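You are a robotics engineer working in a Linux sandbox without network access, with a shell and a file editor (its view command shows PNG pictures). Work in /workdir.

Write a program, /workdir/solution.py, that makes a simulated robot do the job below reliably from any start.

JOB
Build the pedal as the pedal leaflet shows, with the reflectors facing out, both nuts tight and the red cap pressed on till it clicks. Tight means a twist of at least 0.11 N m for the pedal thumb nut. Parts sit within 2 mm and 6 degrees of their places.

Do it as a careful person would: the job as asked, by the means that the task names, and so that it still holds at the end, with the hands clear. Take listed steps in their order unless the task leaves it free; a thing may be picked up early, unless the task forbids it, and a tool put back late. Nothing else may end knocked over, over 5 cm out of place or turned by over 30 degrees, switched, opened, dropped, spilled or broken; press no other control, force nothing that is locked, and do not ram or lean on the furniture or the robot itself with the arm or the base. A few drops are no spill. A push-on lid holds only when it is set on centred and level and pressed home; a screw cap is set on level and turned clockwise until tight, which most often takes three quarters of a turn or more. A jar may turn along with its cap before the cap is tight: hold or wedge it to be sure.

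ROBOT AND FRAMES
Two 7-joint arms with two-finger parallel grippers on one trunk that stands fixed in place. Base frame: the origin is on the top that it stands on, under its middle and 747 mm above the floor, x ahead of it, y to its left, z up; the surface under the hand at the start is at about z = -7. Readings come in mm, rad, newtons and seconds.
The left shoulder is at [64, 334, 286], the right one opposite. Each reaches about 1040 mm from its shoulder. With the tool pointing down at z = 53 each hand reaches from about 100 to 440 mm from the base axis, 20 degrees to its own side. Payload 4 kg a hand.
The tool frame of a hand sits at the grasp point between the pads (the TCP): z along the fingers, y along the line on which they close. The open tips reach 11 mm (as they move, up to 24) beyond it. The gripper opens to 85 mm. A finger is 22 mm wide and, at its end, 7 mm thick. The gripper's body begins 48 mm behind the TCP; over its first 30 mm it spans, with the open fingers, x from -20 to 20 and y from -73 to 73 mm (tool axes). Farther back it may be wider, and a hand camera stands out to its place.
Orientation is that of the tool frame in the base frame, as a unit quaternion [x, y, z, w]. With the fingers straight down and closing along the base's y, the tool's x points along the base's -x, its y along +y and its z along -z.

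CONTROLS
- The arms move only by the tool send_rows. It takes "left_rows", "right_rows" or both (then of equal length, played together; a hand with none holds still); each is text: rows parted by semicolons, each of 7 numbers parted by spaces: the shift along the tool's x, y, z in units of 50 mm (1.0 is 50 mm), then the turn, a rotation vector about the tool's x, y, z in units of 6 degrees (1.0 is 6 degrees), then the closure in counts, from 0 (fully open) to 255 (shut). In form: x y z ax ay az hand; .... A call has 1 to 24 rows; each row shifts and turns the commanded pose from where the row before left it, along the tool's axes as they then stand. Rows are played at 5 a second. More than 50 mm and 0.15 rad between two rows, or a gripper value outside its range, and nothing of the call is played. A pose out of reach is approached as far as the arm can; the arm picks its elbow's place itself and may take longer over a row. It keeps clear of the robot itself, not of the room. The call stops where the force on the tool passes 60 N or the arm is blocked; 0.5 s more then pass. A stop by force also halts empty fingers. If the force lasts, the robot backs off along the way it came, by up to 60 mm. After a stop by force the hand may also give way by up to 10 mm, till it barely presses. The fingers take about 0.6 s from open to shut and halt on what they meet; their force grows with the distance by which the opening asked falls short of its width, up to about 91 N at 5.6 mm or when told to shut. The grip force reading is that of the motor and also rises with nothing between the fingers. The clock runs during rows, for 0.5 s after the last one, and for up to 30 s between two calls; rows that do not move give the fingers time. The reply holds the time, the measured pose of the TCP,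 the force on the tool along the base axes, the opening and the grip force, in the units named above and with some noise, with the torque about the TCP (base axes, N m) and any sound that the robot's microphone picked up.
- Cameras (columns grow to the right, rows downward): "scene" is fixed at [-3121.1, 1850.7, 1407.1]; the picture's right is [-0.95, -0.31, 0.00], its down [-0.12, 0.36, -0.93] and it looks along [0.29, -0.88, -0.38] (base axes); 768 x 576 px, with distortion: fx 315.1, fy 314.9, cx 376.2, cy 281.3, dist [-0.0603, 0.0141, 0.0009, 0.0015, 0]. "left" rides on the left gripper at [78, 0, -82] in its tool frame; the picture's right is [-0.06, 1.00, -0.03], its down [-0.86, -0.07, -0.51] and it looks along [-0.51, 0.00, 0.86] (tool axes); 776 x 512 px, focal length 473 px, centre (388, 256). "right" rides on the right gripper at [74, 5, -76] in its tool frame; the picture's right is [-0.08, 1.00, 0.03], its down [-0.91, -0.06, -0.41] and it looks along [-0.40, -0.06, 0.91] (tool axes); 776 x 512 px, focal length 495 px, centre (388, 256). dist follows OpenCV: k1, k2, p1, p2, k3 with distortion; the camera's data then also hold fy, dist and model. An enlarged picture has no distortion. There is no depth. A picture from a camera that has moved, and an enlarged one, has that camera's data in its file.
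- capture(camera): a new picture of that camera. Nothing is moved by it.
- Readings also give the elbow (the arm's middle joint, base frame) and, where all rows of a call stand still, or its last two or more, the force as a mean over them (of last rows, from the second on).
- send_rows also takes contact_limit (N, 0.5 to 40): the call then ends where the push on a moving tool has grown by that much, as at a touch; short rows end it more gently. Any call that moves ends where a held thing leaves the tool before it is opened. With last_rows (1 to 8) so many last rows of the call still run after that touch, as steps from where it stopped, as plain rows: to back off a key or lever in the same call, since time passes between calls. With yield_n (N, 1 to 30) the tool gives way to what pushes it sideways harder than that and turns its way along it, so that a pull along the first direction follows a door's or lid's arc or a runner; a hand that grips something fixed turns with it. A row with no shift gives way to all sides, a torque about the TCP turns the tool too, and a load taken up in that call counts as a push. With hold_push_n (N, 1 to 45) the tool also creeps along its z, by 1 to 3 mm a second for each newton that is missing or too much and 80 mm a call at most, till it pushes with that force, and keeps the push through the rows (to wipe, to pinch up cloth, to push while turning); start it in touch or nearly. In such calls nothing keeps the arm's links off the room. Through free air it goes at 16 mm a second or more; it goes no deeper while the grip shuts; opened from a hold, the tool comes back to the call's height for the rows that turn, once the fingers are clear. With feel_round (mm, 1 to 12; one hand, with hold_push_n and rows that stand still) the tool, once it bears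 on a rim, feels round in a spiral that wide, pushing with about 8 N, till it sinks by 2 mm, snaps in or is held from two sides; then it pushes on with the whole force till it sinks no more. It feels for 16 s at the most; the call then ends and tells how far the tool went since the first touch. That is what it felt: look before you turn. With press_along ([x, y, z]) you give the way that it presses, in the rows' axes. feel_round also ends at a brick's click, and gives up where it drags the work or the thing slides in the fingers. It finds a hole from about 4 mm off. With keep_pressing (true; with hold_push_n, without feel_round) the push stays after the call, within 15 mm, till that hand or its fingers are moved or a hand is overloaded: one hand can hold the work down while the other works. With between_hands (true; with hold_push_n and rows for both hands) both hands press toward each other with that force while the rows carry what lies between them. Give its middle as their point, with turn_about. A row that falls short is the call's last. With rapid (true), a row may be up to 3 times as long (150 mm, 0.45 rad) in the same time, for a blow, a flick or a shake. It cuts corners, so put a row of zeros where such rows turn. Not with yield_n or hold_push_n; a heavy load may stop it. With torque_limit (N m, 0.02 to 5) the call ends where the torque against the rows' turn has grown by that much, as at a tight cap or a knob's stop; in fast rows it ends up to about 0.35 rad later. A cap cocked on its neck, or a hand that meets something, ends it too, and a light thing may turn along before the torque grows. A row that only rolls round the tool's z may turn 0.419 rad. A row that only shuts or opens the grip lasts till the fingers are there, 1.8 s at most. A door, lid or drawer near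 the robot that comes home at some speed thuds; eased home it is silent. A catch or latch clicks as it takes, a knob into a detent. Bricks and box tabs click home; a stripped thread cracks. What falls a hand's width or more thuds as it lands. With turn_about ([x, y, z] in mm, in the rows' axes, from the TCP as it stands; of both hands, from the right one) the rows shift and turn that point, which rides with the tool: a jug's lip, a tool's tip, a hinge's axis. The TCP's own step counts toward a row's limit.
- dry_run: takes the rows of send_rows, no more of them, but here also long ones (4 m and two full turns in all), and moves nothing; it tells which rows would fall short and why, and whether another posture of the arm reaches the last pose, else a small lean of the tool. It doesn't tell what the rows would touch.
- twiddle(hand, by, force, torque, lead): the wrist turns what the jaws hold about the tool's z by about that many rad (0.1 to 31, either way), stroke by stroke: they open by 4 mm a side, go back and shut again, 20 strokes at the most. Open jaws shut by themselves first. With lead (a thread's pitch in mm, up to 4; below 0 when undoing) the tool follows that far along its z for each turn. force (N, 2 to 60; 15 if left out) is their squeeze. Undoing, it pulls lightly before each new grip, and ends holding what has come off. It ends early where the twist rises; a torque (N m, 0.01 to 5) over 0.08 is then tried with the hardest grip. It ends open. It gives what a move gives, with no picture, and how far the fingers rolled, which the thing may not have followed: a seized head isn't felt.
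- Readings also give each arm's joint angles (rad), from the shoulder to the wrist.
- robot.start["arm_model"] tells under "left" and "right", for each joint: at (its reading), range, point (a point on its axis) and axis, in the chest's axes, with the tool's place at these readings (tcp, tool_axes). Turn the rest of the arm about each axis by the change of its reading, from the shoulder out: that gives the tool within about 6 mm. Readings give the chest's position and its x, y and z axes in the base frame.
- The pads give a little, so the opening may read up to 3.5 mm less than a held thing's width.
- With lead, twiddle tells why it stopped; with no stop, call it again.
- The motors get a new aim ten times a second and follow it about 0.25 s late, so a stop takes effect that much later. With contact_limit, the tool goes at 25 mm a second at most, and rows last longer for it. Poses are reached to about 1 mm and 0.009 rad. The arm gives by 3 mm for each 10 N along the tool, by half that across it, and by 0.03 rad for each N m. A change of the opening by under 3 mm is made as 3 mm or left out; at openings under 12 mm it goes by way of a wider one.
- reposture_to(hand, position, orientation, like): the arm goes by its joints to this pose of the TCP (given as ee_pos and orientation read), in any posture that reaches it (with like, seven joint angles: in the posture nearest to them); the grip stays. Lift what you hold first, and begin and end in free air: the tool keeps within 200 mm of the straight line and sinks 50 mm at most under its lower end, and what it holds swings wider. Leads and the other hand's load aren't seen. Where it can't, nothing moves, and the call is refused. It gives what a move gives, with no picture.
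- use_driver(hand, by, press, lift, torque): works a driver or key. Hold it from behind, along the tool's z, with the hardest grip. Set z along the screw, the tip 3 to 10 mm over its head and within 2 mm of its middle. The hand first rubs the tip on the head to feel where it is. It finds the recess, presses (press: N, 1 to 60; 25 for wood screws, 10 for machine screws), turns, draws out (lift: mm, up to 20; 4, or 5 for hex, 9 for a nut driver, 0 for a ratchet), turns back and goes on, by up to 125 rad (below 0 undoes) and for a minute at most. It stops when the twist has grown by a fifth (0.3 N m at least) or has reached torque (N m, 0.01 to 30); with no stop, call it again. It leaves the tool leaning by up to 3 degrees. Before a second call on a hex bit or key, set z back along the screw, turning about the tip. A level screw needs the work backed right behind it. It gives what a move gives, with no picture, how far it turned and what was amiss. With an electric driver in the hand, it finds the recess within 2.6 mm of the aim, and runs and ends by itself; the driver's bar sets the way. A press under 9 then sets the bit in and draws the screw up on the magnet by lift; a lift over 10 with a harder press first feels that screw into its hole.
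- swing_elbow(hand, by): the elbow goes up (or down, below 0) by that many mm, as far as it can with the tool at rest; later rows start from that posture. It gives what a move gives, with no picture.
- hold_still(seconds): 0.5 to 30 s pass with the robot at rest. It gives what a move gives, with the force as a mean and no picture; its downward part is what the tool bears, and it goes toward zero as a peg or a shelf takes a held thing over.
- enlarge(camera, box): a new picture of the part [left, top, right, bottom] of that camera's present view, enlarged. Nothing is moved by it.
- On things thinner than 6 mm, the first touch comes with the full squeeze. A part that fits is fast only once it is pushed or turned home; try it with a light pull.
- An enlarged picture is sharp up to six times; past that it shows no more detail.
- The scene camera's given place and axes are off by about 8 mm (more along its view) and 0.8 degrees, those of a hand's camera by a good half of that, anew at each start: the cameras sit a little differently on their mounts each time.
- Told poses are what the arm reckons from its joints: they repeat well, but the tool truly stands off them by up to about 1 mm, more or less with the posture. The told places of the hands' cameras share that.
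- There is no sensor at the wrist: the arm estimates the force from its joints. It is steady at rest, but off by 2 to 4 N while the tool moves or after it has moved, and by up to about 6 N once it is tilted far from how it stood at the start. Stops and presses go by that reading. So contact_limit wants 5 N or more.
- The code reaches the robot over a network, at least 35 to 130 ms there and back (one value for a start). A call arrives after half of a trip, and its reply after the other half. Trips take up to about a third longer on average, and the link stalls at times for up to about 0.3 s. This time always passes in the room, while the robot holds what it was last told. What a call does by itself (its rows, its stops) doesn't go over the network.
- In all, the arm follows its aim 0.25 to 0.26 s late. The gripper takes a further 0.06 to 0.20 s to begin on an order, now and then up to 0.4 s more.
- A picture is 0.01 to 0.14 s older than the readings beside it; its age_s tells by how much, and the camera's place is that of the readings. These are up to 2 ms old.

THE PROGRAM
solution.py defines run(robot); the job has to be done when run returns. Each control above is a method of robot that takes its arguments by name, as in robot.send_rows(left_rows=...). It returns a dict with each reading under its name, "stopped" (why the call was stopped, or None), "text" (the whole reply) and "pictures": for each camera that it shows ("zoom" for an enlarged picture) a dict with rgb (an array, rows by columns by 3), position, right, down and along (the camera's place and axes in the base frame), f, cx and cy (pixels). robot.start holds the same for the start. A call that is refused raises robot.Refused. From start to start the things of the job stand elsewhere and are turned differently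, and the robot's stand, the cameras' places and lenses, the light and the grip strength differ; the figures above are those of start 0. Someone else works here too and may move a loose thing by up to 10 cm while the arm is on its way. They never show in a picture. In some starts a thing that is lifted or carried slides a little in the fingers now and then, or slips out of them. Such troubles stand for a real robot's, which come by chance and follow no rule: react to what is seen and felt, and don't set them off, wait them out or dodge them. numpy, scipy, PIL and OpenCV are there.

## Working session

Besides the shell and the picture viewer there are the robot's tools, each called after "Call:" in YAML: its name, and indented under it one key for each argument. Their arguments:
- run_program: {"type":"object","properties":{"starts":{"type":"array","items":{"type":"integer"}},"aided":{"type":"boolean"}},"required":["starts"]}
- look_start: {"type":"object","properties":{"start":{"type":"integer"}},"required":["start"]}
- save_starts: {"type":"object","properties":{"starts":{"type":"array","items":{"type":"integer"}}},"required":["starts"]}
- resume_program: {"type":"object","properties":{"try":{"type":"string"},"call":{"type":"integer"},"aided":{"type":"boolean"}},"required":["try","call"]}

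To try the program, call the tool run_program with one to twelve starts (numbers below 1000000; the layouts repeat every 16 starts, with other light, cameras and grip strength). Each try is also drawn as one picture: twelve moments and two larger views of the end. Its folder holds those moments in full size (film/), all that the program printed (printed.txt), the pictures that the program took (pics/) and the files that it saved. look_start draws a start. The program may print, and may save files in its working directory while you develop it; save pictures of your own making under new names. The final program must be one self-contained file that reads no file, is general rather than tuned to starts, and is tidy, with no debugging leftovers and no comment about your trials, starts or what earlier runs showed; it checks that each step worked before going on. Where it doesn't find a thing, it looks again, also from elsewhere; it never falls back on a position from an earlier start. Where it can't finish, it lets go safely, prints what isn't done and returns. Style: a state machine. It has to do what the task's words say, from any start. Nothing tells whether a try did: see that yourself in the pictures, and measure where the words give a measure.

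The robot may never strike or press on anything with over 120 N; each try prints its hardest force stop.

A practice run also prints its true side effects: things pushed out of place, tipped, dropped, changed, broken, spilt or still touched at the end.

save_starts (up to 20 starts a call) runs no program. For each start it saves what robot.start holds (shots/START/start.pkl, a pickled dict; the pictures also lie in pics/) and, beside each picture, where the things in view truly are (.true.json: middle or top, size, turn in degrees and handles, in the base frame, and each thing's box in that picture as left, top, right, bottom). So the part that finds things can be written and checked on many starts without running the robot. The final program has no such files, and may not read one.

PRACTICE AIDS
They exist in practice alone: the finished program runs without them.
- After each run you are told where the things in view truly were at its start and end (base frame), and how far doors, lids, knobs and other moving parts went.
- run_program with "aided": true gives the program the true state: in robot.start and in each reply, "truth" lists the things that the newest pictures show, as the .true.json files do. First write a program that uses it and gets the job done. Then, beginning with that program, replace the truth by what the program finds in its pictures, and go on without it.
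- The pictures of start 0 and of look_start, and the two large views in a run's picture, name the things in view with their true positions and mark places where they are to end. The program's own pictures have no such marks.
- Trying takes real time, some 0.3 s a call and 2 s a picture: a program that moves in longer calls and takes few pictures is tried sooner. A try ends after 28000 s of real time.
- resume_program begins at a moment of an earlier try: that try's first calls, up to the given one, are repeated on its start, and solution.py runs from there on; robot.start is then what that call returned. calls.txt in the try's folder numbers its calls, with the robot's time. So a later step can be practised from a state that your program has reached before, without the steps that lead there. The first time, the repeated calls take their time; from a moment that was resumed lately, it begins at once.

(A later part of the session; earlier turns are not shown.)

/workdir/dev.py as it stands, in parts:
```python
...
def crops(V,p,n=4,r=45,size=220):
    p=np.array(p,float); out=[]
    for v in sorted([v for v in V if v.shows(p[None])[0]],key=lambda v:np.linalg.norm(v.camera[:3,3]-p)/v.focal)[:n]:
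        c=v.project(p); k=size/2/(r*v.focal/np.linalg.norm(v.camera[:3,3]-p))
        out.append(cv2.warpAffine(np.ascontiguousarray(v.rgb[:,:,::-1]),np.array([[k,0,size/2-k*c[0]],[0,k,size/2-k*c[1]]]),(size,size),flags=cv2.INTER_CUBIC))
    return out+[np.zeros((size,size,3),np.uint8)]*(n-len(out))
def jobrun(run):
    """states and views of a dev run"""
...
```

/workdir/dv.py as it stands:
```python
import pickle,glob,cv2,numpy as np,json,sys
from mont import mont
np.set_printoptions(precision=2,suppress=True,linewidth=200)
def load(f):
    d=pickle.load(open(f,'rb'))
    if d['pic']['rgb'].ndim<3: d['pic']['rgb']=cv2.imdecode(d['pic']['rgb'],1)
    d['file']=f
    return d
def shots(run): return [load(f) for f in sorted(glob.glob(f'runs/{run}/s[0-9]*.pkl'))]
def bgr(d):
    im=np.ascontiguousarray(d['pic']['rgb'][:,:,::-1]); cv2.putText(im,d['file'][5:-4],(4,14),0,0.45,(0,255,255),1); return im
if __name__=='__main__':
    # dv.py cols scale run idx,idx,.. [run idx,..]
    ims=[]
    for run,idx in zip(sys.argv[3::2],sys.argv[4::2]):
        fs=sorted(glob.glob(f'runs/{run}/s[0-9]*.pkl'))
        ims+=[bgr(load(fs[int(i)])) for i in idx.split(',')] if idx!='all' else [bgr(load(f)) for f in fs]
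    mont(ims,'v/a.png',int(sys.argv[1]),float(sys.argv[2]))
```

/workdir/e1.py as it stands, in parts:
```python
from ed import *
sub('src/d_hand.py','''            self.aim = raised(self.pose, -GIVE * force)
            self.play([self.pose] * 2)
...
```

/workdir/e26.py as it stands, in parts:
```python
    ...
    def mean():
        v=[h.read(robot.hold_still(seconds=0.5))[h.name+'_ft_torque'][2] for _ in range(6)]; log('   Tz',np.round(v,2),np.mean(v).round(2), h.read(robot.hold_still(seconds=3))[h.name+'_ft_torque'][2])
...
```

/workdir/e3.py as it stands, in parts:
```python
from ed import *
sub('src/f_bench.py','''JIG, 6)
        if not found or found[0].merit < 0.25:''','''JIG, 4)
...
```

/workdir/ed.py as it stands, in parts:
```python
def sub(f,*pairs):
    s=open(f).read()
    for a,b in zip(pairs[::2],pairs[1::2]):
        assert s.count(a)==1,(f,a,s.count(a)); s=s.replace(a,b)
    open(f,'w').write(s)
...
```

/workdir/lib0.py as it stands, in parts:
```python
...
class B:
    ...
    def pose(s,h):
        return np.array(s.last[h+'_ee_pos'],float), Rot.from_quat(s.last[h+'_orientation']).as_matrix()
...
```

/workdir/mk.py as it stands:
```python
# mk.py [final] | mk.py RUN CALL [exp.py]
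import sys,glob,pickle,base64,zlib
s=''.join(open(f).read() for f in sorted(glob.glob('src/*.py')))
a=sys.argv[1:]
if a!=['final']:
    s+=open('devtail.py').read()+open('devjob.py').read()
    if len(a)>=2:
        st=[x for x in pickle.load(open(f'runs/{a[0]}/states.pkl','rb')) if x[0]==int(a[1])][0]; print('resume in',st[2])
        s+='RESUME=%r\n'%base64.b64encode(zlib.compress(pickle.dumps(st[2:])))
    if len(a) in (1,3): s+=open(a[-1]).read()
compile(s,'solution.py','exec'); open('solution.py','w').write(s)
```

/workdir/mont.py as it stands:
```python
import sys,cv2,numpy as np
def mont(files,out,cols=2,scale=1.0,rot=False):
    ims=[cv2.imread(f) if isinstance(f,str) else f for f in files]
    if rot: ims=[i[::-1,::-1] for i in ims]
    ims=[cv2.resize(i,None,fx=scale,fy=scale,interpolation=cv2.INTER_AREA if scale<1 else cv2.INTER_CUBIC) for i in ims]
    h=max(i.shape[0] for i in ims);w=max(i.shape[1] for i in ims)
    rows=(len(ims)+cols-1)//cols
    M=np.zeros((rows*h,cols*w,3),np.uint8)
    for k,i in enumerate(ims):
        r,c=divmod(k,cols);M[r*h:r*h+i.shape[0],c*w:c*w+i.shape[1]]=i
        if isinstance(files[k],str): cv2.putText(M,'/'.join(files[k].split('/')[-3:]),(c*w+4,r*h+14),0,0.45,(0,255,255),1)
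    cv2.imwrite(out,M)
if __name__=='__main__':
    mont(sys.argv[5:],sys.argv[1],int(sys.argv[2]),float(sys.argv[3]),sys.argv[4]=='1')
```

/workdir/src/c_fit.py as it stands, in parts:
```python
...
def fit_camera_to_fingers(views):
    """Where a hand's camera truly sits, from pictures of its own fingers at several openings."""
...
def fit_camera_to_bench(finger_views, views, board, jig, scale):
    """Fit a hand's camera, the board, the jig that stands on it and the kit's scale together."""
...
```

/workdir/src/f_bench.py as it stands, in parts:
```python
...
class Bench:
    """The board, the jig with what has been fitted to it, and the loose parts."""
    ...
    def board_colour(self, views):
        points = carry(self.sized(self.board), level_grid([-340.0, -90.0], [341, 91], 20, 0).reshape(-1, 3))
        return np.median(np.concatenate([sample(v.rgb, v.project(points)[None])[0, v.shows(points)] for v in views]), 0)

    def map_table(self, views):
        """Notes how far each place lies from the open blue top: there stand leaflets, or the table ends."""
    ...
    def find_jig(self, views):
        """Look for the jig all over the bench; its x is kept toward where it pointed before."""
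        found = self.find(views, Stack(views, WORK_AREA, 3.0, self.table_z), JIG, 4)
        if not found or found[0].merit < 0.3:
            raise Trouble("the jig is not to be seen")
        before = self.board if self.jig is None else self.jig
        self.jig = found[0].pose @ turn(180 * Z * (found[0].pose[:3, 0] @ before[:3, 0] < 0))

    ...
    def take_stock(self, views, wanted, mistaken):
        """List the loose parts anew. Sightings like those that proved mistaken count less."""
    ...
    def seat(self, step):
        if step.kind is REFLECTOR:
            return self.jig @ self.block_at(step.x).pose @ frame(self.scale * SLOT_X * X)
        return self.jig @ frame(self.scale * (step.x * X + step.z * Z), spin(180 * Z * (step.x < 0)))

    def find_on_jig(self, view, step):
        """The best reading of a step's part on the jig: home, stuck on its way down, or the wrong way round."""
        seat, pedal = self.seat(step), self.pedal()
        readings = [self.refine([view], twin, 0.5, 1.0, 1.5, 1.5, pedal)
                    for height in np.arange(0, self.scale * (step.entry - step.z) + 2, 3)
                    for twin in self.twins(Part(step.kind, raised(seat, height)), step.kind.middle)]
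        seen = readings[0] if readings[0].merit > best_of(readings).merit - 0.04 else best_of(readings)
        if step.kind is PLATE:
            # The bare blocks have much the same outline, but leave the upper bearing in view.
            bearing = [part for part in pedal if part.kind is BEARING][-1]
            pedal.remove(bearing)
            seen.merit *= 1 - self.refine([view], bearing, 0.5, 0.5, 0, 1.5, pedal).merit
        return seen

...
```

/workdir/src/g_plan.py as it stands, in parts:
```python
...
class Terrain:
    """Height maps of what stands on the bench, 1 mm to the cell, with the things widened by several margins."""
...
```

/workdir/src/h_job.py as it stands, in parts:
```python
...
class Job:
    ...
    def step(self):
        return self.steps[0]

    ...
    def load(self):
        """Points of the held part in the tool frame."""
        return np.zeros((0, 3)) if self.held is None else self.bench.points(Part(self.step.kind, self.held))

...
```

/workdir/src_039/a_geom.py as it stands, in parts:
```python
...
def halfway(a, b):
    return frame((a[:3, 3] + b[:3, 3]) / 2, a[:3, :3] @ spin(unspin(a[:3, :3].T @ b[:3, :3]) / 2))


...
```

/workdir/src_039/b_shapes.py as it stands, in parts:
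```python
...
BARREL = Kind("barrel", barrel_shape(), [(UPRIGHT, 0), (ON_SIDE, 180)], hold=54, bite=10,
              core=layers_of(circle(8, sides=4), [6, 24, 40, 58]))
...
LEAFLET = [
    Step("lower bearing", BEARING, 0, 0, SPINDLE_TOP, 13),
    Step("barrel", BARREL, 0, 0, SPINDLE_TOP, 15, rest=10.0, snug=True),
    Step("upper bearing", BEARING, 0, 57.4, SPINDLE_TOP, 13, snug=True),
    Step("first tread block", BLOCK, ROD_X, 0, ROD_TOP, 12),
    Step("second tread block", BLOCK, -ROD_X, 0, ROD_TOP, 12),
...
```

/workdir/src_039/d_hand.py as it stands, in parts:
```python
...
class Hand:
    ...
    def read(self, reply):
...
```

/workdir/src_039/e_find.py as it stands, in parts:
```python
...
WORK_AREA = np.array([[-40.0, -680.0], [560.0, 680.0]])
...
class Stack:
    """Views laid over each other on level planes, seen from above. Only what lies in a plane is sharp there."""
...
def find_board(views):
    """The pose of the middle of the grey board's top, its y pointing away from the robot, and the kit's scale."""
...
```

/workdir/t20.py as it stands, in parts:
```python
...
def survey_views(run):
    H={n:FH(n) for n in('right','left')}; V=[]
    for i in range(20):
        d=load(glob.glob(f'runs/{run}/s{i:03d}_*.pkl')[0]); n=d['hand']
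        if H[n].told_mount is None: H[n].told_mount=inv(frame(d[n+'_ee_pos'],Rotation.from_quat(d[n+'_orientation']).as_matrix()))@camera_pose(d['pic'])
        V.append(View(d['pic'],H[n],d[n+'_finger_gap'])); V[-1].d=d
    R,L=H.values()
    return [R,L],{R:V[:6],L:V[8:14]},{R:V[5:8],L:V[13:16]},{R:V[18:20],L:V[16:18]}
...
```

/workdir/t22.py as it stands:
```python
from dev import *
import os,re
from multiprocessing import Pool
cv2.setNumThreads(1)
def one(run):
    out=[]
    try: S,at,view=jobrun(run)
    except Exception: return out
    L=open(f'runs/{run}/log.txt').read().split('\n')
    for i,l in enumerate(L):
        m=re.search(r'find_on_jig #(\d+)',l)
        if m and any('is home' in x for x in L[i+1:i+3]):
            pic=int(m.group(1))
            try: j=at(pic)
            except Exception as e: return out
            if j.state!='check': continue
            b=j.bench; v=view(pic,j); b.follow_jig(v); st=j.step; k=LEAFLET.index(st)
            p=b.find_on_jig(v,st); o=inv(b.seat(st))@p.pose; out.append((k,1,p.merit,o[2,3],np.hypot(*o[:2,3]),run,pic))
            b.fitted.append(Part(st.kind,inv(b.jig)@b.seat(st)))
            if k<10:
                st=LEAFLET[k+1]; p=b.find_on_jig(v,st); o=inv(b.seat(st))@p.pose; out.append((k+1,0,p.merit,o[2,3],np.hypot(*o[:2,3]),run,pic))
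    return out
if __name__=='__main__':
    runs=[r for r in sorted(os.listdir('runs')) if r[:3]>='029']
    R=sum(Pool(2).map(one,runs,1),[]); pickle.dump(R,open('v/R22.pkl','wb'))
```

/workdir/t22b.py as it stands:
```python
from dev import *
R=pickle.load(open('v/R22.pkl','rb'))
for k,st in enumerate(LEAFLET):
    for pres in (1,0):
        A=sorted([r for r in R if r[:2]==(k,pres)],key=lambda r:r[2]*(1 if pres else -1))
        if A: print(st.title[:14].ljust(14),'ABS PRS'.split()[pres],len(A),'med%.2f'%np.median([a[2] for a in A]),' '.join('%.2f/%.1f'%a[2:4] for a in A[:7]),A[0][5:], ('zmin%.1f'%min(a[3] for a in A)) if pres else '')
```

View /workdir/v/a.png

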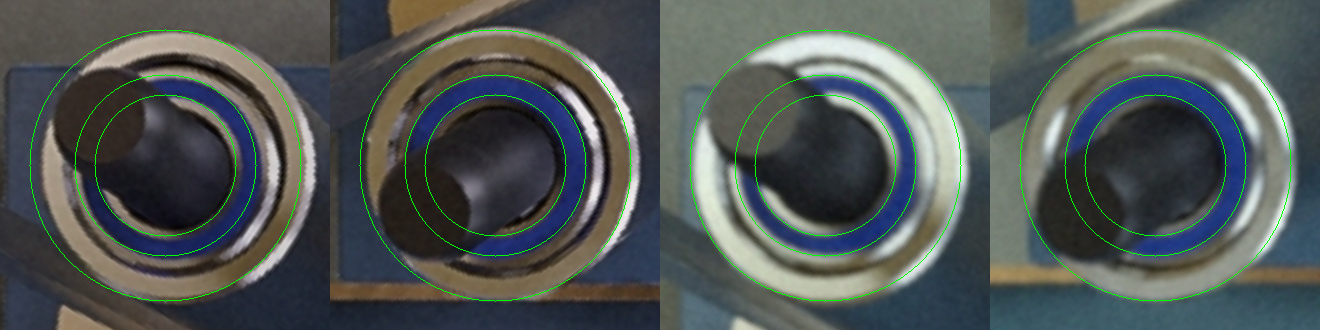

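```bash
cd /workdir && python3 - <<'E'
from ed import *
sub('src/f_bench.py','''        seat, pedal = self.seat(step), self.pedal()
        readings =''','''        seat = self.seat(step)
        pedal = [part for part in self.pedal() if part.kind is not BARREL or step.z == 0]
        readings =''')
s=open('src/d_hand.py').read(); open('src/d_hand.py','w').write('\n\n'+s)
E
OMP_NUM_THREADS=1 python3 t22.py; python3 t22b.py | grep "upper\|plate"; python3 - <<'E'
import pickle,numpy as np
R=pickle.load(open('/workdir/v/R22.pkl','rb'))
print(np.sort([r[3] for r in R if r[:2]==(2,1)]).round(1))
E
grep -h -B2 "stands .* high" runs/03[0-9]*/log.txt | grep find_on_jig | grep -v "upper\|thumb" | cut -c1-130; grep -l "reflector stands" runs/03[0-9]*/log.txt
```

```text
upper bearing  PRS 47 med0.77 0.61/-0.3 0.62/0.0 0.65/0.8 0.66/-0.3 0.66/0.3 0.66/0.1 0.66/-0.3 ('031_start45', 31) zmin-0.6
upper bearing  ABS 47 med0.16 0.36/1.4 0.33/1.4 0.32/7.1 0.27/-0.6 0.24/14.7 0.23/1.4 0.23/0.8 ('037_start37', 37) 
end plate      PRS 41 med0.73 0.13/-1.4 0.57/0.4 0.58/0.4 0.63/0.2 0.64/-0.2 0.66/-0.1 0.66/0.1 ('039_start104', 50) zmin-1.4
end plate      ABS 42 med0.09 0.20/6.4 0.19/-2.4 0.18/-1.4 0.17/-2.1 0.17/-2.2 0.16/5.3 0.15/0.9 ('039_start100', 47) 
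[-0.6 -0.5 -0.4 -0.4 -0.4 -0.4 -0.4 -0.3 -0.3 -0.3 -0.3 -0.3 -0.3 -0.3
 -0.3 -0.2 -0.2 -0.2 -0.2 -0.2 -0.2 -0.1 -0.1 -0.1 -0.   0.   0.   0.
  0.   0.1  0.1  0.1  0.1  0.1  0.1  0.2  0.2  0.2  0.2  0.2  0.2  0.3
  0.3  0.4  0.6  0.8  0.9]
    find_on_jig #100 0.4s second reflector m0.37 [-0.44  0.31  5.31] yaw0.6 tilt[ 1.2 -1. ] | err[-7.3 77.3  5.4] yaw-83 tilt0
    find_on_jig #90 0.4s second reflector m0.44 [ 0.14 -0.05  3.21] yaw0.2 tilt[-0.4  0.2] | err[ 3.1 73.1  3. ] yaw85 tilt0
    find_on_jig #49 0.3s second reflector m0.70 [0.63 0.01 1.78] yaw0.8 tilt[ 0.1 -0. ] | err[1.  1.1 1.5] yaw94 tilt0
    find_on_jig #73 0.1s red cap m0.74 [-0.61  0.41  1.62] yaw-0.0 tilt[-0.  -0.2] | err[-0.2  0.6  0.8] yaw57 tilt0
    find_on_jig #44 0.4s first reflector m0.76 [0.84 0.17 1.56] yaw-2.3 tilt[-0.  -0.8]
    find_on_jig #67 0.4s second reflector m0.69 [0.49 0.08 1.79] yaw-0.2 tilt[ 0.3 -0.2]
    find_on_jig #51 0.4s second reflector m0.65 [-0.34  0.13  2.79] yaw0.1 tilt[ 0.8 -0.4]
    find_on_jig #52 0.4s second reflector m0.82 [-0.38  0.71  2.02] yaw-1.2 tilt[0.4 0.4]
    find_on_jig #53 0.4s second reflector m0.65 [-0.2   0.16  2.53] yaw0.3 tilt[ 0.7 -0.5]
runs/032_start35/log.txt
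runs/032_start39/log.txt
runs/034_start17/log.txt
runs/039_start102/log.txt
runs/039_start106/log.txt
runs/039_start96/log.txt
```

```bash
cd /workdir && diff -r src_039 src | grep -c '^[<>]' && python3 mk.py && awk 'length>120{print FILENAME": "FNR": "length}' src/*.py; sed -n '/def pick/,/hand, held = /p' src/h_job.py
```

```text
57
    def pick(self):
        bench, planned = self.bench, self.part
        grasp = self.grasp = plan_grasp(planned, bench.seat(self.step), bench, self.hands, self.failed)
        if grasp is None:
            print(f"pick: there is no room to take the {planned.kind.name}")
            if self.placed or planned is not self.studied:
                return State.CHECK if self.placed else State.INSPECT
            self.mistaken.append(planned)
            return State.SEARCH
        hand, held = grasp.hand, inv(grasp.pose) @ planned.pose
```

Call:
run_program:
  starts: [96,98,104,108,109,110,111,112,113,114,115,116]

```text
start 96: the program ran to its end; ended at 1172 s after 485 calls; force stops 0; side effects: none; picture: runs/040_start96/film.png
truly, at the start (base frame, mm): pedal reflector middle [274.0, 165.0, 36.0], turned 103.0 degrees; pedal end plate middle [345.0, -324.0, 18.0], turned -96.0 degrees; pedal thumb nut middle [390.0, -350.0, 12.0], turned 82.0 degrees; pedal board middle [260.0, -101.0, 7.0], turned -85.0 degrees; pedal spindle in its jig middle [206.0, -106.0, 64.0], turned -85.0 degrees; cassette leaflet middle [552.0, 156.0, 117.0], turned -85.0 degrees; pedal leaflet middle [570.0, -291.0, 117.0], turned -88.0 degrees
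truly, at the end (base frame, mm): pedal bearing middle [206.0, -107.0, 49.0], turned -98.0 degrees; pedal bearing middle [206.0, -106.0, 106.0], turned -103.0 degrees; pedal barrel middle [206.0, -107.0, 77.0], turned -22.0 degrees; rubber tread block middle [209.0, -136.0, 77.0], turned -83.0 degrees; pedal reflector middle [210.0, -145.0, 76.0], turned 96.0 degrees; rubber tread block middle [204.0, -76.0, 77.0], turned 94.0 degrees; pedal reflector middle [203.0, -67.0, 76.0], turned 91.0 degrees; pedal end plate middle [206.0, -107.0, 110.0], turned -85.0 degrees; pedal thumb nut middle [208.0, -134.0, 119.0], turned 77.0 degrees; pedal thumb nut middle [204.0, -79.0, 119.0], turned 127.0 degrees; dust cap middle [206.0, -106.0, 120.0], turned 7.0 degrees
The lower bearing is home.
The barrel is home.
The upper bearing is home.
pick: the tread block slipped out as it was lifted
The first tread block is home.
The second tread block is home.
The first reflector is home.
The second reflector is home.
The end plate is home.
The first thumb nut is home.
The second thumb nut is home.
The red cap is home.
The pedal is built.

start 98: the program ran to its end; ended at 903 s after 374 calls; force stops 0; side effects: none; picture: runs/040_start98/film.png
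truly, at the start (base frame, mm): cassette leaflet middle [609.0, 312.0, 123.0], turned -90.0 degrees; pedal leaflet middle [615.0, -170.0, 123.0], turned -90.0 degrees; pedal board middle [294.0, 84.0, 5.0], turned -90.0 degrees; pedal spindle in its jig middle [243.0, 84.0, 58.0], turned -90.0 degrees; bicycle bell middle [819.0, 210.0, 39.0], turned 18.0 degrees
truly, at the end (base frame, mm): pedal bearing middle [244.0, 84.0, 97.0], turned -124.0 degrees; pedal bearing middle [244.0, 84.0, 44.0], turned 80.0 degrees; pedal barrel middle [244.0, 83.0, 70.0], turned 19.0 degrees; rubber tread block middle [242.0, 55.0, 70.0], turned -93.0 degrees; pedal reflector middle [242.0, 46.0, 70.0], turned -93.0 degrees; rubber tread block middle [244.0, 112.0, 70.0], turned 87.0 degrees; pedal reflector middle [245.0, 120.0, 70.0], turned 87.0 degrees; pedal end plate middle [244.0, 83.0, 101.0], turned -91.0 degrees; pedal thumb nut middle [243.0, 58.0, 109.0], turned -96.0 degrees; pedal thumb nut middle [244.0, 109.0, 109.0], turned 7.0 degrees; dust cap middle [243.0, 83.0, 110.0], turned 42.0 degrees
The lower bearing is home.
check: the barrel stands 1.7 mm high
The barrel is home.
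The upper bearing is home.
The first tread block is home.
The second tread block is home.
The first reflector is home.
The second reflector is home.
The end plate is home.
The first thumb nut is home.
The second thumb nut is home.
The red cap is home.
The pedal is built.

start 104: the program ran to its end; ended at 1316 s after 837 calls; force stops 0; side effects: none; picture: runs/040_start104/film.png
truly, at the start (base frame, mm): rubber tread block middle [323.0, 113.0, 35.0], turned 78.0 degrees; pedal end plate middle [306.0, -276.0, 18.0], turned -108.0 degrees; cassette leaflet middle [583.0, 153.0, 123.0], turned -92.0 degrees; pedal leaflet middle [515.0, -352.0, 123.0], turned -83.0 degrees; pedal board middle [260.0, -64.0, 7.0], turned -92.0 degrees; pedal spindle in its jig middle [209.0, -62.0, 61.0], turned -92.0 degrees
truly, at the end (base frame, mm): pedal bearing middle [210.0, -61.0, 101.0], turned 66.0 degrees; pedal barrel middle [210.0, -61.0, 73.0], turned -128.0 degrees; rubber tread block middle [290.0, 111.0, 30.0], turned 97.0 degrees; pedal reflector middle [281.0, 183.0, 34.0], turned 83.0 degrees; rubber tread block middle [208.0, -89.0, 73.0], turned -92.0 degrees; pedal reflector middle [275.0, 125.0, 34.0], turned 83.0 degrees; pedal end plate middle [307.0, -276.0, 18.0], turned -108.0 degrees; pedal thumb nut middle [230.0, -379.0, 12.0], turned -102.0 degrees; pedal thumb nut middle [271.0, -238.0, 12.0], turned 176.0 degrees; dust cap middle [156.0, -179.0, 12.0], turned -124.0 degrees
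The lower bearing is home.
The barrel is home.
The upper bearing is home.
The first tread block is home.
pick: the tread block slipped out as it was lifted
inspect: no tread block is where one was thought to be
inspect: no tread block is where one was thought to be
inspect: no tread block is where one was thought to be
inspect: no tread block is where one was thought to be
inspect: no tread block is where one was thought to be
search: the right arm fell short of its aim
inspect: no tread block is where one was thought to be
search: the right arm fell short of its aim
inspect: no tread block is where one was thought to be
inspect: no tread block is where one was thought to be
Not done: second tread block, first reflector, second reflector, end plate, first thumb nut, second thumb nut, red cap

start 108: the program did not end by itself; ended at 87 s after 58 calls; force stops 0; side effects: none; picture: runs/040_start108/film.png
truly, at the start (base frame, mm): pedal bearing middle [162.0, -212.0, 20.0], turned -104.0 degrees; pedal bearing middle [160.0, -279.0, 20.0], turned 83.0 degrees; rubber tread block middle [153.0, 151.0, 40.0], turned 91.0 degrees; pedal reflector middle [280.0, 223.0, 39.0], turned -99.0 degrees; rubber tread block middle [99.0, 25.0, 28.0], turned 100.0 degrees; pedal reflector middle [273.0, 122.0, 39.0], turned -90.0 degrees; pedal end plate middle [295.0, -283.0, 22.0], turned -89.0 degrees; pedal thumb nut middle [123.0, -98.0, 4.0], turned -171.0 degrees; pedal thumb nut middle [307.0, -351.0, 16.0], turned -138.0 degrees; dust cap middle [200.0, -272.0, 16.0], turned 62.0 degrees; pedal leaflet middle [501.0, -310.0, 125.0], turned -90.0 degrees; cassette leaflet middle [565.0, 156.0, 125.0], turned -92.0 degrees; pedal board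 middle [241.0, -61.0, 11.0], turned -92.0 degrees; pedal spindle in its jig middle [188.0, -58.0, 66.0], turned -92.0 degrees
truly, at the end (base frame, mm): pedal bearing middle [162.0, -212.0, 20.0], turned -104.0 degrees; pedal bearing middle [160.0, -279.0, 20.0], turned 83.0 degrees; rubber tread block middle [153.0, 151.0, 40.0], turned 91.0 degrees; pedal reflector middle [280.0, 223.0, 39.0], turned -99.0 degrees; rubber tread block middle [99.0, 25.0, 28.0], turned 100.0 degrees; pedal reflector middle [273.0, 122.0, 39.0], turned -90.0 degrees; pedal end plate middle [295.0, -283.0, 22.0], turned -89.0 degrees; pedal thumb nut middle [123.0, -98.0, 4.0], turned -171.0 degrees; pedal thumb nut middle [307.0, -351.0, 16.0], turned -138.0 degrees; dust cap middle [200.0, -272.0, 16.0], turned 62.0 degrees; pedal spindle in its jig middle [188.0, -58.0, 66.0], turned -92.0 degrees; pedal board middle [241.0, -61.0, 11.0], turned -92.0 degrees; pedal leaflet middle [501.0, -310.0, 125.0], turned -90.0 degrees; cassette leaflet middle [565.0, 156.0, 125.0], turned -92.0 degrees

start 109: the program ran to its end; ended at 1180 s after 423 calls; force stops 1, the hardest at 64 N; side effects: none; picture: runs/040_start109/film.png
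truly, at the start (base frame, mm): rubber tread block middle [294.0, 211.0, 36.0], turned -178.0 degrees; pedal leaflet middle [583.0, -237.0, 119.0], turned -92.0 degrees; bicycle bell middle [758.0, -18.0, 41.0], turned -41.0 degrees; bicycle bell middle [758.0, 62.0, 41.0], turned -58.0 degrees; bicycle bell lever middle [775.0, 36.0, 42.0], turned to -0.0 degrees (shut 0.0, open 35.0); cassette leaflet middle [569.0, 214.0, 119.0], turned -87.0 degrees; pedal board middle [266.0, -29.0, 7.0], turned -87.0 degrees; bicycle bell middle [890.0, -4.0, 41.0], turned -28.0 degrees
truly, at the end (base frame, mm): pedal barrel middle [213.0, -32.0, 76.0], turned -17.0 degrees; rubber tread block middle [215.0, -61.0, 76.0], turned -87.0 degrees; pedal reflector middle [212.0, 5.0, 75.0], turned 90.0 degrees; rubber tread block middle [212.0, -3.0, 76.0], turned 90.0 degrees; pedal end plate middle [213.0, -33.0, 108.0], turned -87.0 degrees; pedal thumb nut middle [212.0, -5.0, 117.0], turned 142.0 degrees; pedal thumb nut middle [214.0, -59.0, 117.0], turned -121.0 degrees; dust cap middle [213.0, -32.0, 117.0], turned -65.0 degrees
truly, parts that move: bicycle bell lever turns from 0 (shut) to 35 (open) degrees: -0 at the start, -0 to -0 on the way, -0 at the end
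The lower bearing is home.
The barrel is home.
check: the upper bearing stands 5.4 mm high
The upper bearing is home.
The first tread block is home.
The second tread block is home.
The first reflector is home.
The second reflector is home.
The end plate is home.
The first thumb nut is home.
The second thumb nut is home.
carry: the right arm was stopped on its way: stopped in row 13 (right hand): the held thing left the tool; the commanded pose is now the measured one
check: the red cap is not on the jig
The red cap is home.
The pedal is built.

start 110: the program ran to its end; ended at 830 s after 329 calls; force stops 0; side effects: none; picture: runs/040_start110/film.png
truly, at the start (base frame, mm): rubber tread block middle [396.0, 271.0, 34.0], turned -92.0 degrees; pedal reflector middle [337.0, 338.0, 33.0], turned 86.0 degrees; rubber tread block middle [351.0, 273.0, 34.0], turned 97.0 degrees; pedal reflector middle [325.0, 240.0, 33.0], turned -94.0 degrees; pedal end plate middle [332.0, -151.0, 17.0], turned -107.0 degrees; dust cap middle [412.0, -171.0, 0.0], turned -61.0 degrees; pedal leaflet middle [565.0, -219.0, 125.0], turned -101.0 degrees; cassette leaflet middle [619.0, 270.0, 125.0], turned -95.0 degrees; pedal board middle [288.0, 65.0, 6.0], turned -95.0 degrees; pedal spindle in its jig middle [237.0, 69.0, 60.0], turned -95.0 degrees
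truly, at the end (base frame, mm): pedal bearing middle [237.0, 69.0, 46.0], turned -119.0 degrees; pedal bearing middle [237.0, 69.0, 99.0], turned -119.0 degrees; pedal barrel middle [236.0, 69.0, 73.0], turned 33.0 degrees; rubber tread block middle [234.0, 41.0, 73.0], turned -95.0 degrees; pedal reflector middle [234.0, 32.0, 72.0], turned -95.0 degrees; rubber tread block middle [240.0, 97.0, 73.0], turned 85.0 degrees; pedal reflector middle [241.0, 105.0, 72.0], turned -96.0 degrees; pedal end plate middle [237.0, 69.0, 104.0], turned -95.0 degrees; pedal thumb nut middle [239.0, 95.0, 112.0], turned -120.0 degrees; pedal thumb nut middle [235.0, 43.0, 112.0], turned -167.0 degrees; dust cap middle [237.0, 69.0, 112.0], turned -95.0 degrees
The lower bearing is home.
The barrel is home.
The upper bearing is home.
The first tread block is home.
The second tread block is home.
The first reflector is home.
The second reflector is home.
The end plate is home.
The first thumb nut is home.
The second thumb nut is home.
The red cap is home.
The pedal is built.

start 111: the program ran to its end; ended at 970 s after 392 calls; force stops 0; side effects: none; picture: runs/040_start111/film.png
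truly, at the start (base frame, mm): pedal barrel middle [259.0, -444.0, 41.0], turned -91.0 degrees; rubber tread block middle [362.0, -40.0, 41.0], turned 91.0 degrees; pedal end plate middle [317.0, -437.0, 23.0], turned -65.0 degrees; pedal thumb nut middle [377.0, -426.0, 6.0], turned 156.0 degrees; pedal leaflet middle [532.0, -517.0, 136.0], turned -94.0 degrees; cassette leaflet middle [581.0, 4.0, 136.0], turned -91.0 degrees; pedal board middle [264.0, -220.0, 12.0], turned -91.0 degrees; pedal spindle in its jig middle [211.0, -220.0, 67.0], turned -91.0 degrees
truly, at the end (base frame, mm): pedal barrel middle [212.0, -220.0, 80.0], turned 28.0 degrees; rubber tread block middle [212.0, -192.0, 80.0], turned 89.0 degrees; pedal reflector middle [213.0, -183.0, 79.0], turned 88.0 degrees; rubber tread block middle [212.0, -249.0, 80.0], turned -91.0 degrees; pedal reflector middle [212.0, -258.0, 79.0], turned 91.0 degrees; pedal end plate middle [212.0, -220.0, 112.0], turned 90.0 degrees; pedal thumb nut middle [212.0, -193.0, 120.0], turned 103.0 degrees; pedal thumb nut middle [212.0, -247.0, 120.0], turned 164.0 degrees; dust cap middle [212.0, -220.0, 120.0], turned 122.0 degrees
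pick: the left arm fell short of its aim
pick: the left arm can't follow the planned way
The lower bearing is home.
The barrel is home.
The upper bearing is home.
The first tread block is home.
The second tread block is home.
The first reflector is home.
The second reflector is home.
The end plate is home.
The first thumb nut is home.
The second thumb nut is home.
The red cap is home.
The pedal is built.

start 112: the program ran to its end; ended at 1283 s after 509 calls; force stops 0; side effects: none; picture: runs/040_start112/film.png
truly, at the start (base frame, mm): pedal barrel middle [321.0, -398.0, 37.0], turned -140.0 degrees; pedal end plate middle [346.0, -324.0, 18.0], turned -96.0 degrees; pedal thumb nut middle [390.0, -350.0, 12.0], turned 82.0 degrees; cassette leaflet middle [552.0, 156.0, 117.0], turned -85.0 degrees; pedal leaflet middle [570.0, -290.0, 117.0], turned -88.0 degrees; pedal board middle [260.0, -101.0, 7.0], turned -85.0 degrees; pedal spindle in its jig middle [206.0, -106.0, 64.0], turned -85.0 degrees
truly, at the end (base frame, mm): pedal bearing middle [206.0, -106.0, 49.0], turned -105.0 degrees; pedal barrel middle [206.0, -106.0, 77.0], turned -30.0 degrees; rubber tread block middle [208.0, -136.0, 77.0], turned -85.0 degrees; pedal reflector middle [209.0, -145.0, 76.0], turned 94.0 degrees; rubber tread block middle [204.0, -77.0, 77.0], turned 95.0 degrees; pedal reflector middle [203.0, -68.0, 76.0], turned 95.0 degrees; pedal end plate middle [206.0, -107.0, 110.0], turned -85.0 degrees; pedal thumb nut middle [208.0, -134.0, 119.0], turned 154.0 degrees; pedal thumb nut middle [204.0, -79.0, 119.0], turned -50.0 degrees; dust cap middle [206.0, -107.0, 120.0], turned 6.0 degrees
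The lower bearing is home.
The barrel is home.
The upper bearing is home.
The first tread block is home.
The second tread block is home.
The first reflector is home.
The second reflector is home.
The end plate is home.
The first thumb nut is home.
pick: the thumb nut slipped out as it was lifted
The second thumb nut is home.
The red cap is home.
The pedal is built.

start 113: the program ran to its end; ended at 1257 s after 384 calls; force stops 0; side effects: none; picture: runs/040_start113/film.png
truly, at the start (base frame, mm): pedal end plate middle [341.0, -272.0, 21.0], turned 99.0 degrees; pedal thumb nut middle [418.0, -186.0, 4.0], turned 86.0 degrees; pedal thumb nut middle [288.0, -276.0, 15.0], turned -176.0 degrees; pedal leaflet middle [559.0, -255.0, 124.0], turned -87.0 degrees; cassette leaflet middle [569.0, 182.0, 124.0], turned -87.0 degrees; pedal board middle [268.0, -63.0, 10.0], turned -87.0 degrees; pedal spindle in its jig middle [216.0, -66.0, 64.0], turned -87.0 degrees; bicycle bell middle [759.0, -33.0, 46.0], turned -18.0 degrees
truly, at the end (base frame, mm): pedal bearing middle [218.0, -63.0, 103.0], turned -106.0 degrees; pedal bearing middle [218.0, -63.0, 50.0], turned -91.0 degrees; pedal barrel middle [218.0, -63.0, 76.0], turned -12.0 degrees; rubber tread block middle [216.0, -35.0, 76.0], turned 93.0 degrees; pedal reflector middle [222.0, -100.0, 76.0], turned 96.0 degrees; rubber tread block middle [221.0, -91.0, 76.0], turned -84.0 degrees; pedal reflector middle [216.0, -27.0, 76.0], turned 93.0 degrees; pedal end plate middle [219.0, -64.0, 108.0], turned 95.0 degrees; pedal thumb nut middle [221.0, -90.0, 116.0], turned -161.0 degrees; pedal thumb nut middle [216.0, -38.0, 116.0], turned -55.0 degrees; dust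 cap middle [218.0, -64.0, 116.0], turned 73.0 degrees
The lower bearing is home.
The barrel is home.
The upper bearing is home.
The first tread block is home.
The second tread block is home.
The first reflector is home.
The second reflector is home.
The end plate is home.
The first thumb nut is home.
The second thumb nut is home.
The red cap is home.
The pedal is built.

start 114: the program ran to its end; ended at 1146 s after 467 calls; force stops 0; side effects: none; picture: runs/040_start114/film.png
truly, at the start (base frame, mm): cassette leaflet middle [609.0, 312.0, 123.0], turned -90.0 degrees; pedal leaflet middle [615.0, -170.0, 123.0], turned -90.0 degrees; pedal board middle [294.0, 84.0, 5.0], turned -90.0 degrees; pedal spindle in its jig middle [243.0, 84.0, 58.0], turned -90.0 degrees
truly, at the end (base frame, mm): pedal bearing middle [243.0, 84.0, 97.0], turned 23.0 degrees; pedal barrel middle [243.0, 84.0, 70.0], turned 21.0 degrees; rubber tread block middle [243.0, 112.0, 70.0], turned 90.0 degrees; pedal reflector middle [244.0, 47.0, 70.0], turned -89.0 degrees; rubber tread block middle [243.0, 56.0, 70.0], turned -89.0 degrees; pedal end plate middle [243.0, 84.0, 101.0], turned 90.0 degrees; pedal thumb nut middle [243.0, 58.0, 109.0], turned -35.0 degrees; pedal thumb nut middle [243.0, 110.0, 109.0], turned -15.0 degrees; dust cap middle [243.0, 84.0, 110.0], turned 44.0 degrees
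The lower bearing is home.
The barrel is home.
carry: the left arm was stopped on its way: stopped in row 4 (left hand): the held thing left the tool; the commanded pose is now the measured one
check: the upper bearing is not on the jig
The upper bearing is home.
The first tread block is home.
The second tread block is home.
The first reflector is home.
check: the second reflector stands 2.4 mm high
The second reflector is home.
pick: the end plate slipped out as it was lifted
pick: the end plate slipped out as it was lifted
pick: the end plate slipped out as it was lifted
The end plate is home.
The first thumb nut is home.
The second thumb nut is home.
The red cap is home.
The pedal is built.

start 115: the program ran to its end; ended at 1315 s after 494 calls; force stops 0; side effects: none; picture: runs/040_start115/film.png
truly, at the start (base frame, mm): rubber tread block middle [218.0, 182.0, 41.0], turned -139.0 degrees; pedal end plate middle [352.0, -229.0, 23.0], turned 112.0 degrees; pedal leaflet middle [546.0, -244.0, 123.0], turned -77.0 degrees; cassette leaflet middle [556.0, 249.0, 123.0], turned -84.0 degrees; pedal board middle [268.0, -12.0, 11.0], turned -84.0 degrees; pedal spindle in its jig middle [213.0, -18.0, 69.0], turned -84.0 degrees
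truly, at the end (base frame, mm): pedal bearing middle [214.0, -18.0, 110.0], turned -80.0 degrees; pedal barrel middle [214.0, -18.0, 82.0], turned -3.0 degrees; rubber tread block middle [210.0, 11.0, 82.0], turned 96.0 degrees; pedal reflector middle [218.0, -57.0, 81.0], turned 97.0 degrees; rubber tread block middle [217.0, -48.0, 82.0], turned -84.0 degrees; pedal reflector middle [209.0, 20.0, 81.0], turned 100.0 degrees; pedal end plate middle [214.0, -19.0, 115.0], turned 96.0 degrees; pedal thumb nut middle [211.0, 9.0, 124.0], turned 41.0 degrees; pedal thumb nut middle [217.0, -46.0, 124.0], turned -7.0 degrees; dust cap middle [214.0, -18.0, 124.0], turned -9.0 degrees
pick: the bearing slipped out as it was lifted
The lower bearing is home.
The barrel is home.
The upper bearing is home.
The first tread block is home.
The second tread block is home.
The first reflector is home.
carry: the right arm was stopped on its way: stopped in row 6 (right hand): the held thing left the tool; the commanded pose is now the measured one
check: the second reflector is not on the jig
The second reflector is home.
The end plate is home.
The first thumb nut is home.
pick: the fingers met something on their way to the thumb nut
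The second thumb nut is home.
pick: the red cap is no longer under the fingers
The red cap is home.
The pedal is built.

start 116: the program ran to its end; ended at 1239 s after 424 calls; force stops 0; side effects: none; picture: runs/040_start116/film.png
truly, at the start (base frame, mm): rubber tread block middle [185.0, 114.0, 36.0], turned -176.0 degrees; cassette leaflet middle [586.0, 147.0, 123.0], turned -93.0 degrees; pedal leaflet middle [538.0, -325.0, 123.0], turned -88.0 degrees; pedal board middle [263.0, -69.0, 7.0], turned -93.0 degrees; pedal spindle in its jig middle [209.0, -66.0, 63.0], turned -93.0 degrees
truly, at the end (base frame, mm): pedal bearing middle [211.0, -66.0, 48.0], turned -102.0 degrees; pedal bearing middle [210.0, -66.0, 103.0], turned 8.0 degrees; pedal barrel middle [210.0, -66.0, 75.0], turned 40.0 degrees; rubber tread block middle [209.0, -95.0, 75.0], turned -93.0 degrees; pedal reflector middle [213.0, -27.0, 74.0], turned -96.0 degrees; rubber tread block middle [212.0, -36.0, 75.0], turned 87.0 degrees; pedal reflector middle [209.0, -104.0, 74.0], turned 87.0 degrees; pedal end plate middle [211.0, -66.0, 108.0], turned 87.0 degrees; pedal thumb nut middle [211.0, -39.0, 116.0], turned -103.0 degrees; pedal thumb nut middle [209.0, -93.0, 116.0], turned -43.0 degrees; dust cap middle [210.0, -66.0, 117.0], turned 57.0 degrees
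The lower bearing is home.
The barrel is home.
The upper bearing is home.
The first tread block is home.
The second tread block is home.
The first reflector is home.
The second reflector is home.
The end plate is home.
The first thumb nut is home.
pick: the thumb nut slipped out as it was lifted
The second thumb nut is home.
The red cap is home.
The pedal is built.
```

```bash
cd /workdir && tail -22 runs/040_start108/log.txt | cut -c1-170; cat runs/040_start108/printed.txt | tail -5; echo; sed -n '/^PICK second tread/,$p' runs/040_start104/log.txt | grep -v "^CHOOSE\|^RECOVER\|^        \(thumb\|red\|end\)" | cut -c1-150 | sed 's/second tread block //' | head -48
```

```text
SURVEY lower bearing call 0 t0
    find_jig #15 1.3s [189.08 -57.89  47.78] yaw-92.5 tilt[ 0. -0.]
    cal left [ 2.15  7.49 -2.44] -> [ 2.22  7.36 -2.9 ] [-0.27 -0.08 -0.06] board [242.3  -59.95   8.98] yaw-92.4 tilt[ 0. -0.] jig [189.07 -58.01  48.66] yaw-92.4 tilt[ 
    cal right [-6.53 -1.05 -6.16] -> [-6.7  -1.31 -6.62] [-0.17 -0.03  0.22] board [242.18 -60.09   8.05] yaw-92.4 tilt[ 0. -0.] jig [188.82 -58.14  47.88] yaw-92.5 tilt[

PICK call 206 t360
    plan right [322.62 111.23  69.5 ] head78 pitch0 w18.6 open31 cost0 seat pur11.0
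    confirm #36 0.1s tread block m0.72 [322.87 111.58   5.22] yaw77.7 tilt[0. 0.] moved[ 0.2  0.4 -0. ]
  >> pick: the tread block slipped out as it was lifted
INSPECT call 216 t376
    study #39 2.9s tread block m0.54 [261.3  107.18  33.91] yaw-109.4 tilt[55.7 10.1]
  >> inspect: no tread block is where one was thought to be
SEARCH call 223 t383
    find_jig #51 1.3s [209.66 -60.61  43.71] yaw-92.5 tilt[-0. -0.]
    take_stock #51 11.3s scale 0.930 board [260.33 -64.37   5.73] yaw-92.4 tilt[ 0. -0.]
        reflector m0.60 [280.88 182.84   5.5 ] yaw81.0 tilt[-0. -0.]
        reflector m0.44 [274.64 125.48   5.47] yaw81.4 tilt[-0. -0.]
        tread block m0.35 [318.18 117.47  14.75] yaw-83.1 tilt[-56.9  -6.8]
INSPECT call 251 t420
    study #53 2.8s tread block m0.61 [319.38 116.46  29.96] yaw-83.4 tilt[-56.9  -6.6]
  >> inspect: no tread block is where one was thought to be
SEARCH call 257 t439
    find_jig #65 1.2s [209.24 -60.7   43.67] yaw-92.6 tilt[-0. -0.]
    take_stock #65 11.2s scale 0.930 board [260.33 -64.37   5.73] yaw-92.4 tilt[ 0. -0.]
        reflector m0.67 [280.69 182.94   5.45] yaw83.4 tilt[0. 0.]
        reflector m0.46 [274.45 125.58   5.65] yaw81.4 tilt[-0. -0.]
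        tread block m0.22 [318.07 116.34  15.66] yaw-83.3 tilt[-56.9  -6.7]
INSPECT call 284 t474
    study #67 2.7s tread block m0.86 [319.33 116.2   30.16] yaw-83.4 tilt[-56.9  -6.6]
  >> inspect: no tread block is where one was thought to be
SEARCH call 290 t493
    find_jig #79 1.2s [209.34 -60.75  43.74] yaw-92.6 tilt[-0. -0.]
    take_stock #79 11.1s scale 0.930 board [260.33 -64.37   5.73] yaw-92.4 tilt[ 0. -0.]
        reflector m0.70 [280.67 182.98   5.58] yaw82.1 tilt[0. 0.]
        reflector m0.48 [274.38 125.39   5.69] yaw81.8 tilt[-0. -0.]
        tread block m0.15 [317.78 117.02  15.09] yaw-83.1 tilt[-56.9  -6.9]
INSPECT call 317 t530
    study #81 2.8s tread block m0.63 [319.35 116.5   29.8 ] yaw-83.4 tilt[-56.9  -6.6]
  >> inspect: no tread block is where one was thought to be
SEARCH call 323 t548
    find_jig #93 1.2s [209.63 -60.65  43.92] yaw-92.6 tilt[-0. -0.]
    take_stock #93 11.1s scale 0.930 board [260.33 -64.37   5.73] yaw-92.4 tilt[ 0. -0.]
        reflector m0.60 [280.99 182.8    5.54] yaw80.7 tilt[-0.  0.]
        reflector m0.45 [274.77 125.51   5.49] yaw81.9 tilt[-0. -0.]
        tread block m0.16 [ 444.02 -336.38   -5.45] yaw61.8 tilt[ 0. -0.]
INSPECT call 349 t582
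    study #95 2.9s tread block m0.12 [ 420.16 -283.72    4.62] yaw-28.6 tilt[ 15.2 -55.2]
  >> inspect: no tread block is where one was thought to be
SEARCH call 355 t602
  >> search: the right arm fell short of its aim
INSPECT call 364 t614
    study #101 2.8s tread block m0.16 [ 428.13 -282.52    9.71] yaw6.7 tilt[  7.2 -56.8]
  >> inspect: no tread block is where one was thought to be
```

```bash
cd /workdir && ls -la runs/040_start108 | grep -v "s0[01]" ; tail -3 runs/040_start108/calls.txt | cut -c1-200; free -m; dmesg 2>/dev/null | tail -5; cat > t25.py <<'E'
from t20 import *
import faulthandler,resource; faulthandler.enable()
hands,far,fingers,near=survey_views('040_start108'); views=sum(far.values(),[])
for h in hands: h.correction=fit_camera_to_fingers(fingers[h])
board,scale,q=find_board(views)
b=Bench(board,scale,[np.zeros(2),np.array([64,334.]),np.array([64,-334.])])
for h in hands: h.white=b.board_colour(far[h])
b.map_table(views); b.find_jig(views); fits=[]
for h in hands[::-1]:
    h.correction,*f=fit_camera_to_bench(fingers[h],far[h]+near[h],board,b.jig,scale); fits.append(f)
B,J,s=zip(*fits); b.board,b.jig,b.scale=halfway(*B),halfway(*J),np.mean(s)
print('rss',resource.getrusage(0).ru_maxrss//1024); t=time.time()
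b.take_stock(views,[s.kind for s in LEAFLET],[])
print('rss',resource.getrusage(0).ru_maxrss//1024,time.time()-t,[(p.kind.name,round(p.merit,2)) for p in b.loose])
E
python3 t25.py
cat > t26.py <<'E'
from dev import *
S,at,view=jobrun('040_start104'); j=at(67)
mont(crops([view(66,j),view(67,j)],[290,115,30],2,75,500),'v/a.png',2,1)
E
python3 t26.py
```

```text
total 11684
drwxr-xr-x   4 agent agent    4096 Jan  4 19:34 .
drwxr-xr-x 120 agent agent    4096 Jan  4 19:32 ..
-rw-r--r--   1 agent agent    1108 Jan  1  1970 calls.txt
drwxr-xr-x   2 agent agent    4096 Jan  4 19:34 film
-rw-r--r--   1 agent agent 1636587 Jan  1  1970 film.png
-rw-r--r--   1 agent agent     472 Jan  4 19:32 log.txt
-rw-r--r--   1 agent agent    5669 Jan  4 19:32 moves.txt
drwxr-xr-x   2 agent agent    4096 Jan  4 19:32 pics
-rw-r--r--   1 agent agent       0 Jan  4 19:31 printed.txt
-rw-r--r--   1 agent agent  109784 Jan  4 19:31 solution.py
-rw-r--r--   1 agent agent    3046 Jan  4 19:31 states.pkl
56 82.8 s dry_run
57 87.0 s send_rows
58 87.0 s enlarge
               total        used        free      shared  buff/cache   available
Mem:            3984         362        3176          13         684        3622
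Swap:              0           0           0
rss 264
rss 714 21.083329916000366 [('red cap', np.float64(0.77)), ('bearing', np.float64(0.71)), ('thumb nut', np.float64(0.7)), ('bearing', np.float64(0.68)), ('tread block', np.float64(0.66)), ('thumb nut', np.float64(0.65)), ('tread block', np.float64(0.62)), ('reflector', np.float64(0.52)), ('reflector', np.float64(0.49)), ('end plate', np.float64(0.46)), ('barrel', np.float64(0.41))]
```

View /workdir/v/a.png

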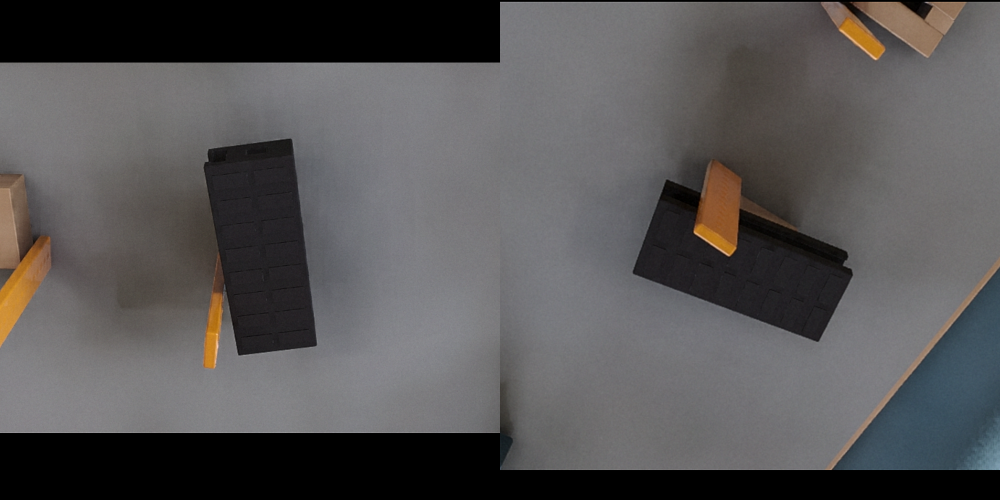

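```bash
cd /workdir && cat > t27.py <<'E'
from t20 import *
import tracemalloc,resource
def mem(n):
    c,p=tracemalloc.get_traced_memory(); tracemalloc.reset_peak(); global T; print(n,'now',c>>20,'peak',p>>20,'rss',resource.getrusage(0).ru_maxrss//1024,'%.1fs'%(time.process_time()-T)); T=time.process_time()
tracemalloc.start(); T=0
hands,far,fingers,near=survey_views(sys.argv[1]); views=sum(far.values(),[]); mem('views')
for h in hands: h.correction=fit_camera_to_fingers(fingers[h])
board,scale,q=find_board(views); mem('board')
b=Bench(board,scale,[np.zeros(2),np.array([64,334.]),np.array([64,-334.])])
for h in hands: h.white=b.board_colour(far[h])
b.map_table(views); b.find_jig(views); fits=[]; mem('jig')
for h in hands[::-1]:
    h.correction,*f=fit_camera_to_bench(fingers[h],far[h]+near[h],board,b.jig,scale); fits.append(f)
B,J,s=zip(*fits); b.board,b.jig,b.scale=halfway(*B),halfway(*J),np.mean(s); mem('cal')
st=Stack(views,WORK_AREA,1.5,b.table_z); mem('stack'); del st
b.take_stock(views,[s.kind for s in LEAFLET],[]); mem('stock')
print(' '.join('%s %.2f %s'%(p.kind.name[:5],p.merit,p.pose[:3,3].round(1)) for p in b.loose))
t=Terrain(b,b.pedal()+b.loose); mem('terrain')
E
python3 t27.py 040_start108
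```

```text
views now 113 peak 118 rss 213 1.2s
board now 113 peak 131 rss 227 4.5s
jig now 114 peak 156 rss 261 3.0s
cal now 114 peak 125 rss 261 4.9s
stack now 186 peak 254 rss 354 3.4s
stock now 114 peak 609 rss 715 37.5s
red c 0.77 [ 201.  -271.9    8.7] beari 0.71 [ 162.8 -211.2   16.6] thumb 0.70 [ 307.7 -349.8    8.9] beari 0.68 [ 159.9 -278.7   16.4] tread 0.66 [153.9 149.6   9.1] thumb 0.65 [124.2 -96.3  -2.5] tread 0.62 [100.5  23.   -2.5] refle 0.52 [280.7 223.4   8.9] refle 0.49 [273.7 122.1   9. ] end p 0.46 [ 295.7 -282.1   20.8] barre 0.41 [ 171.  -420.5   -2.7]
terrain now 150 peak 161 rss 715 0.1s
```

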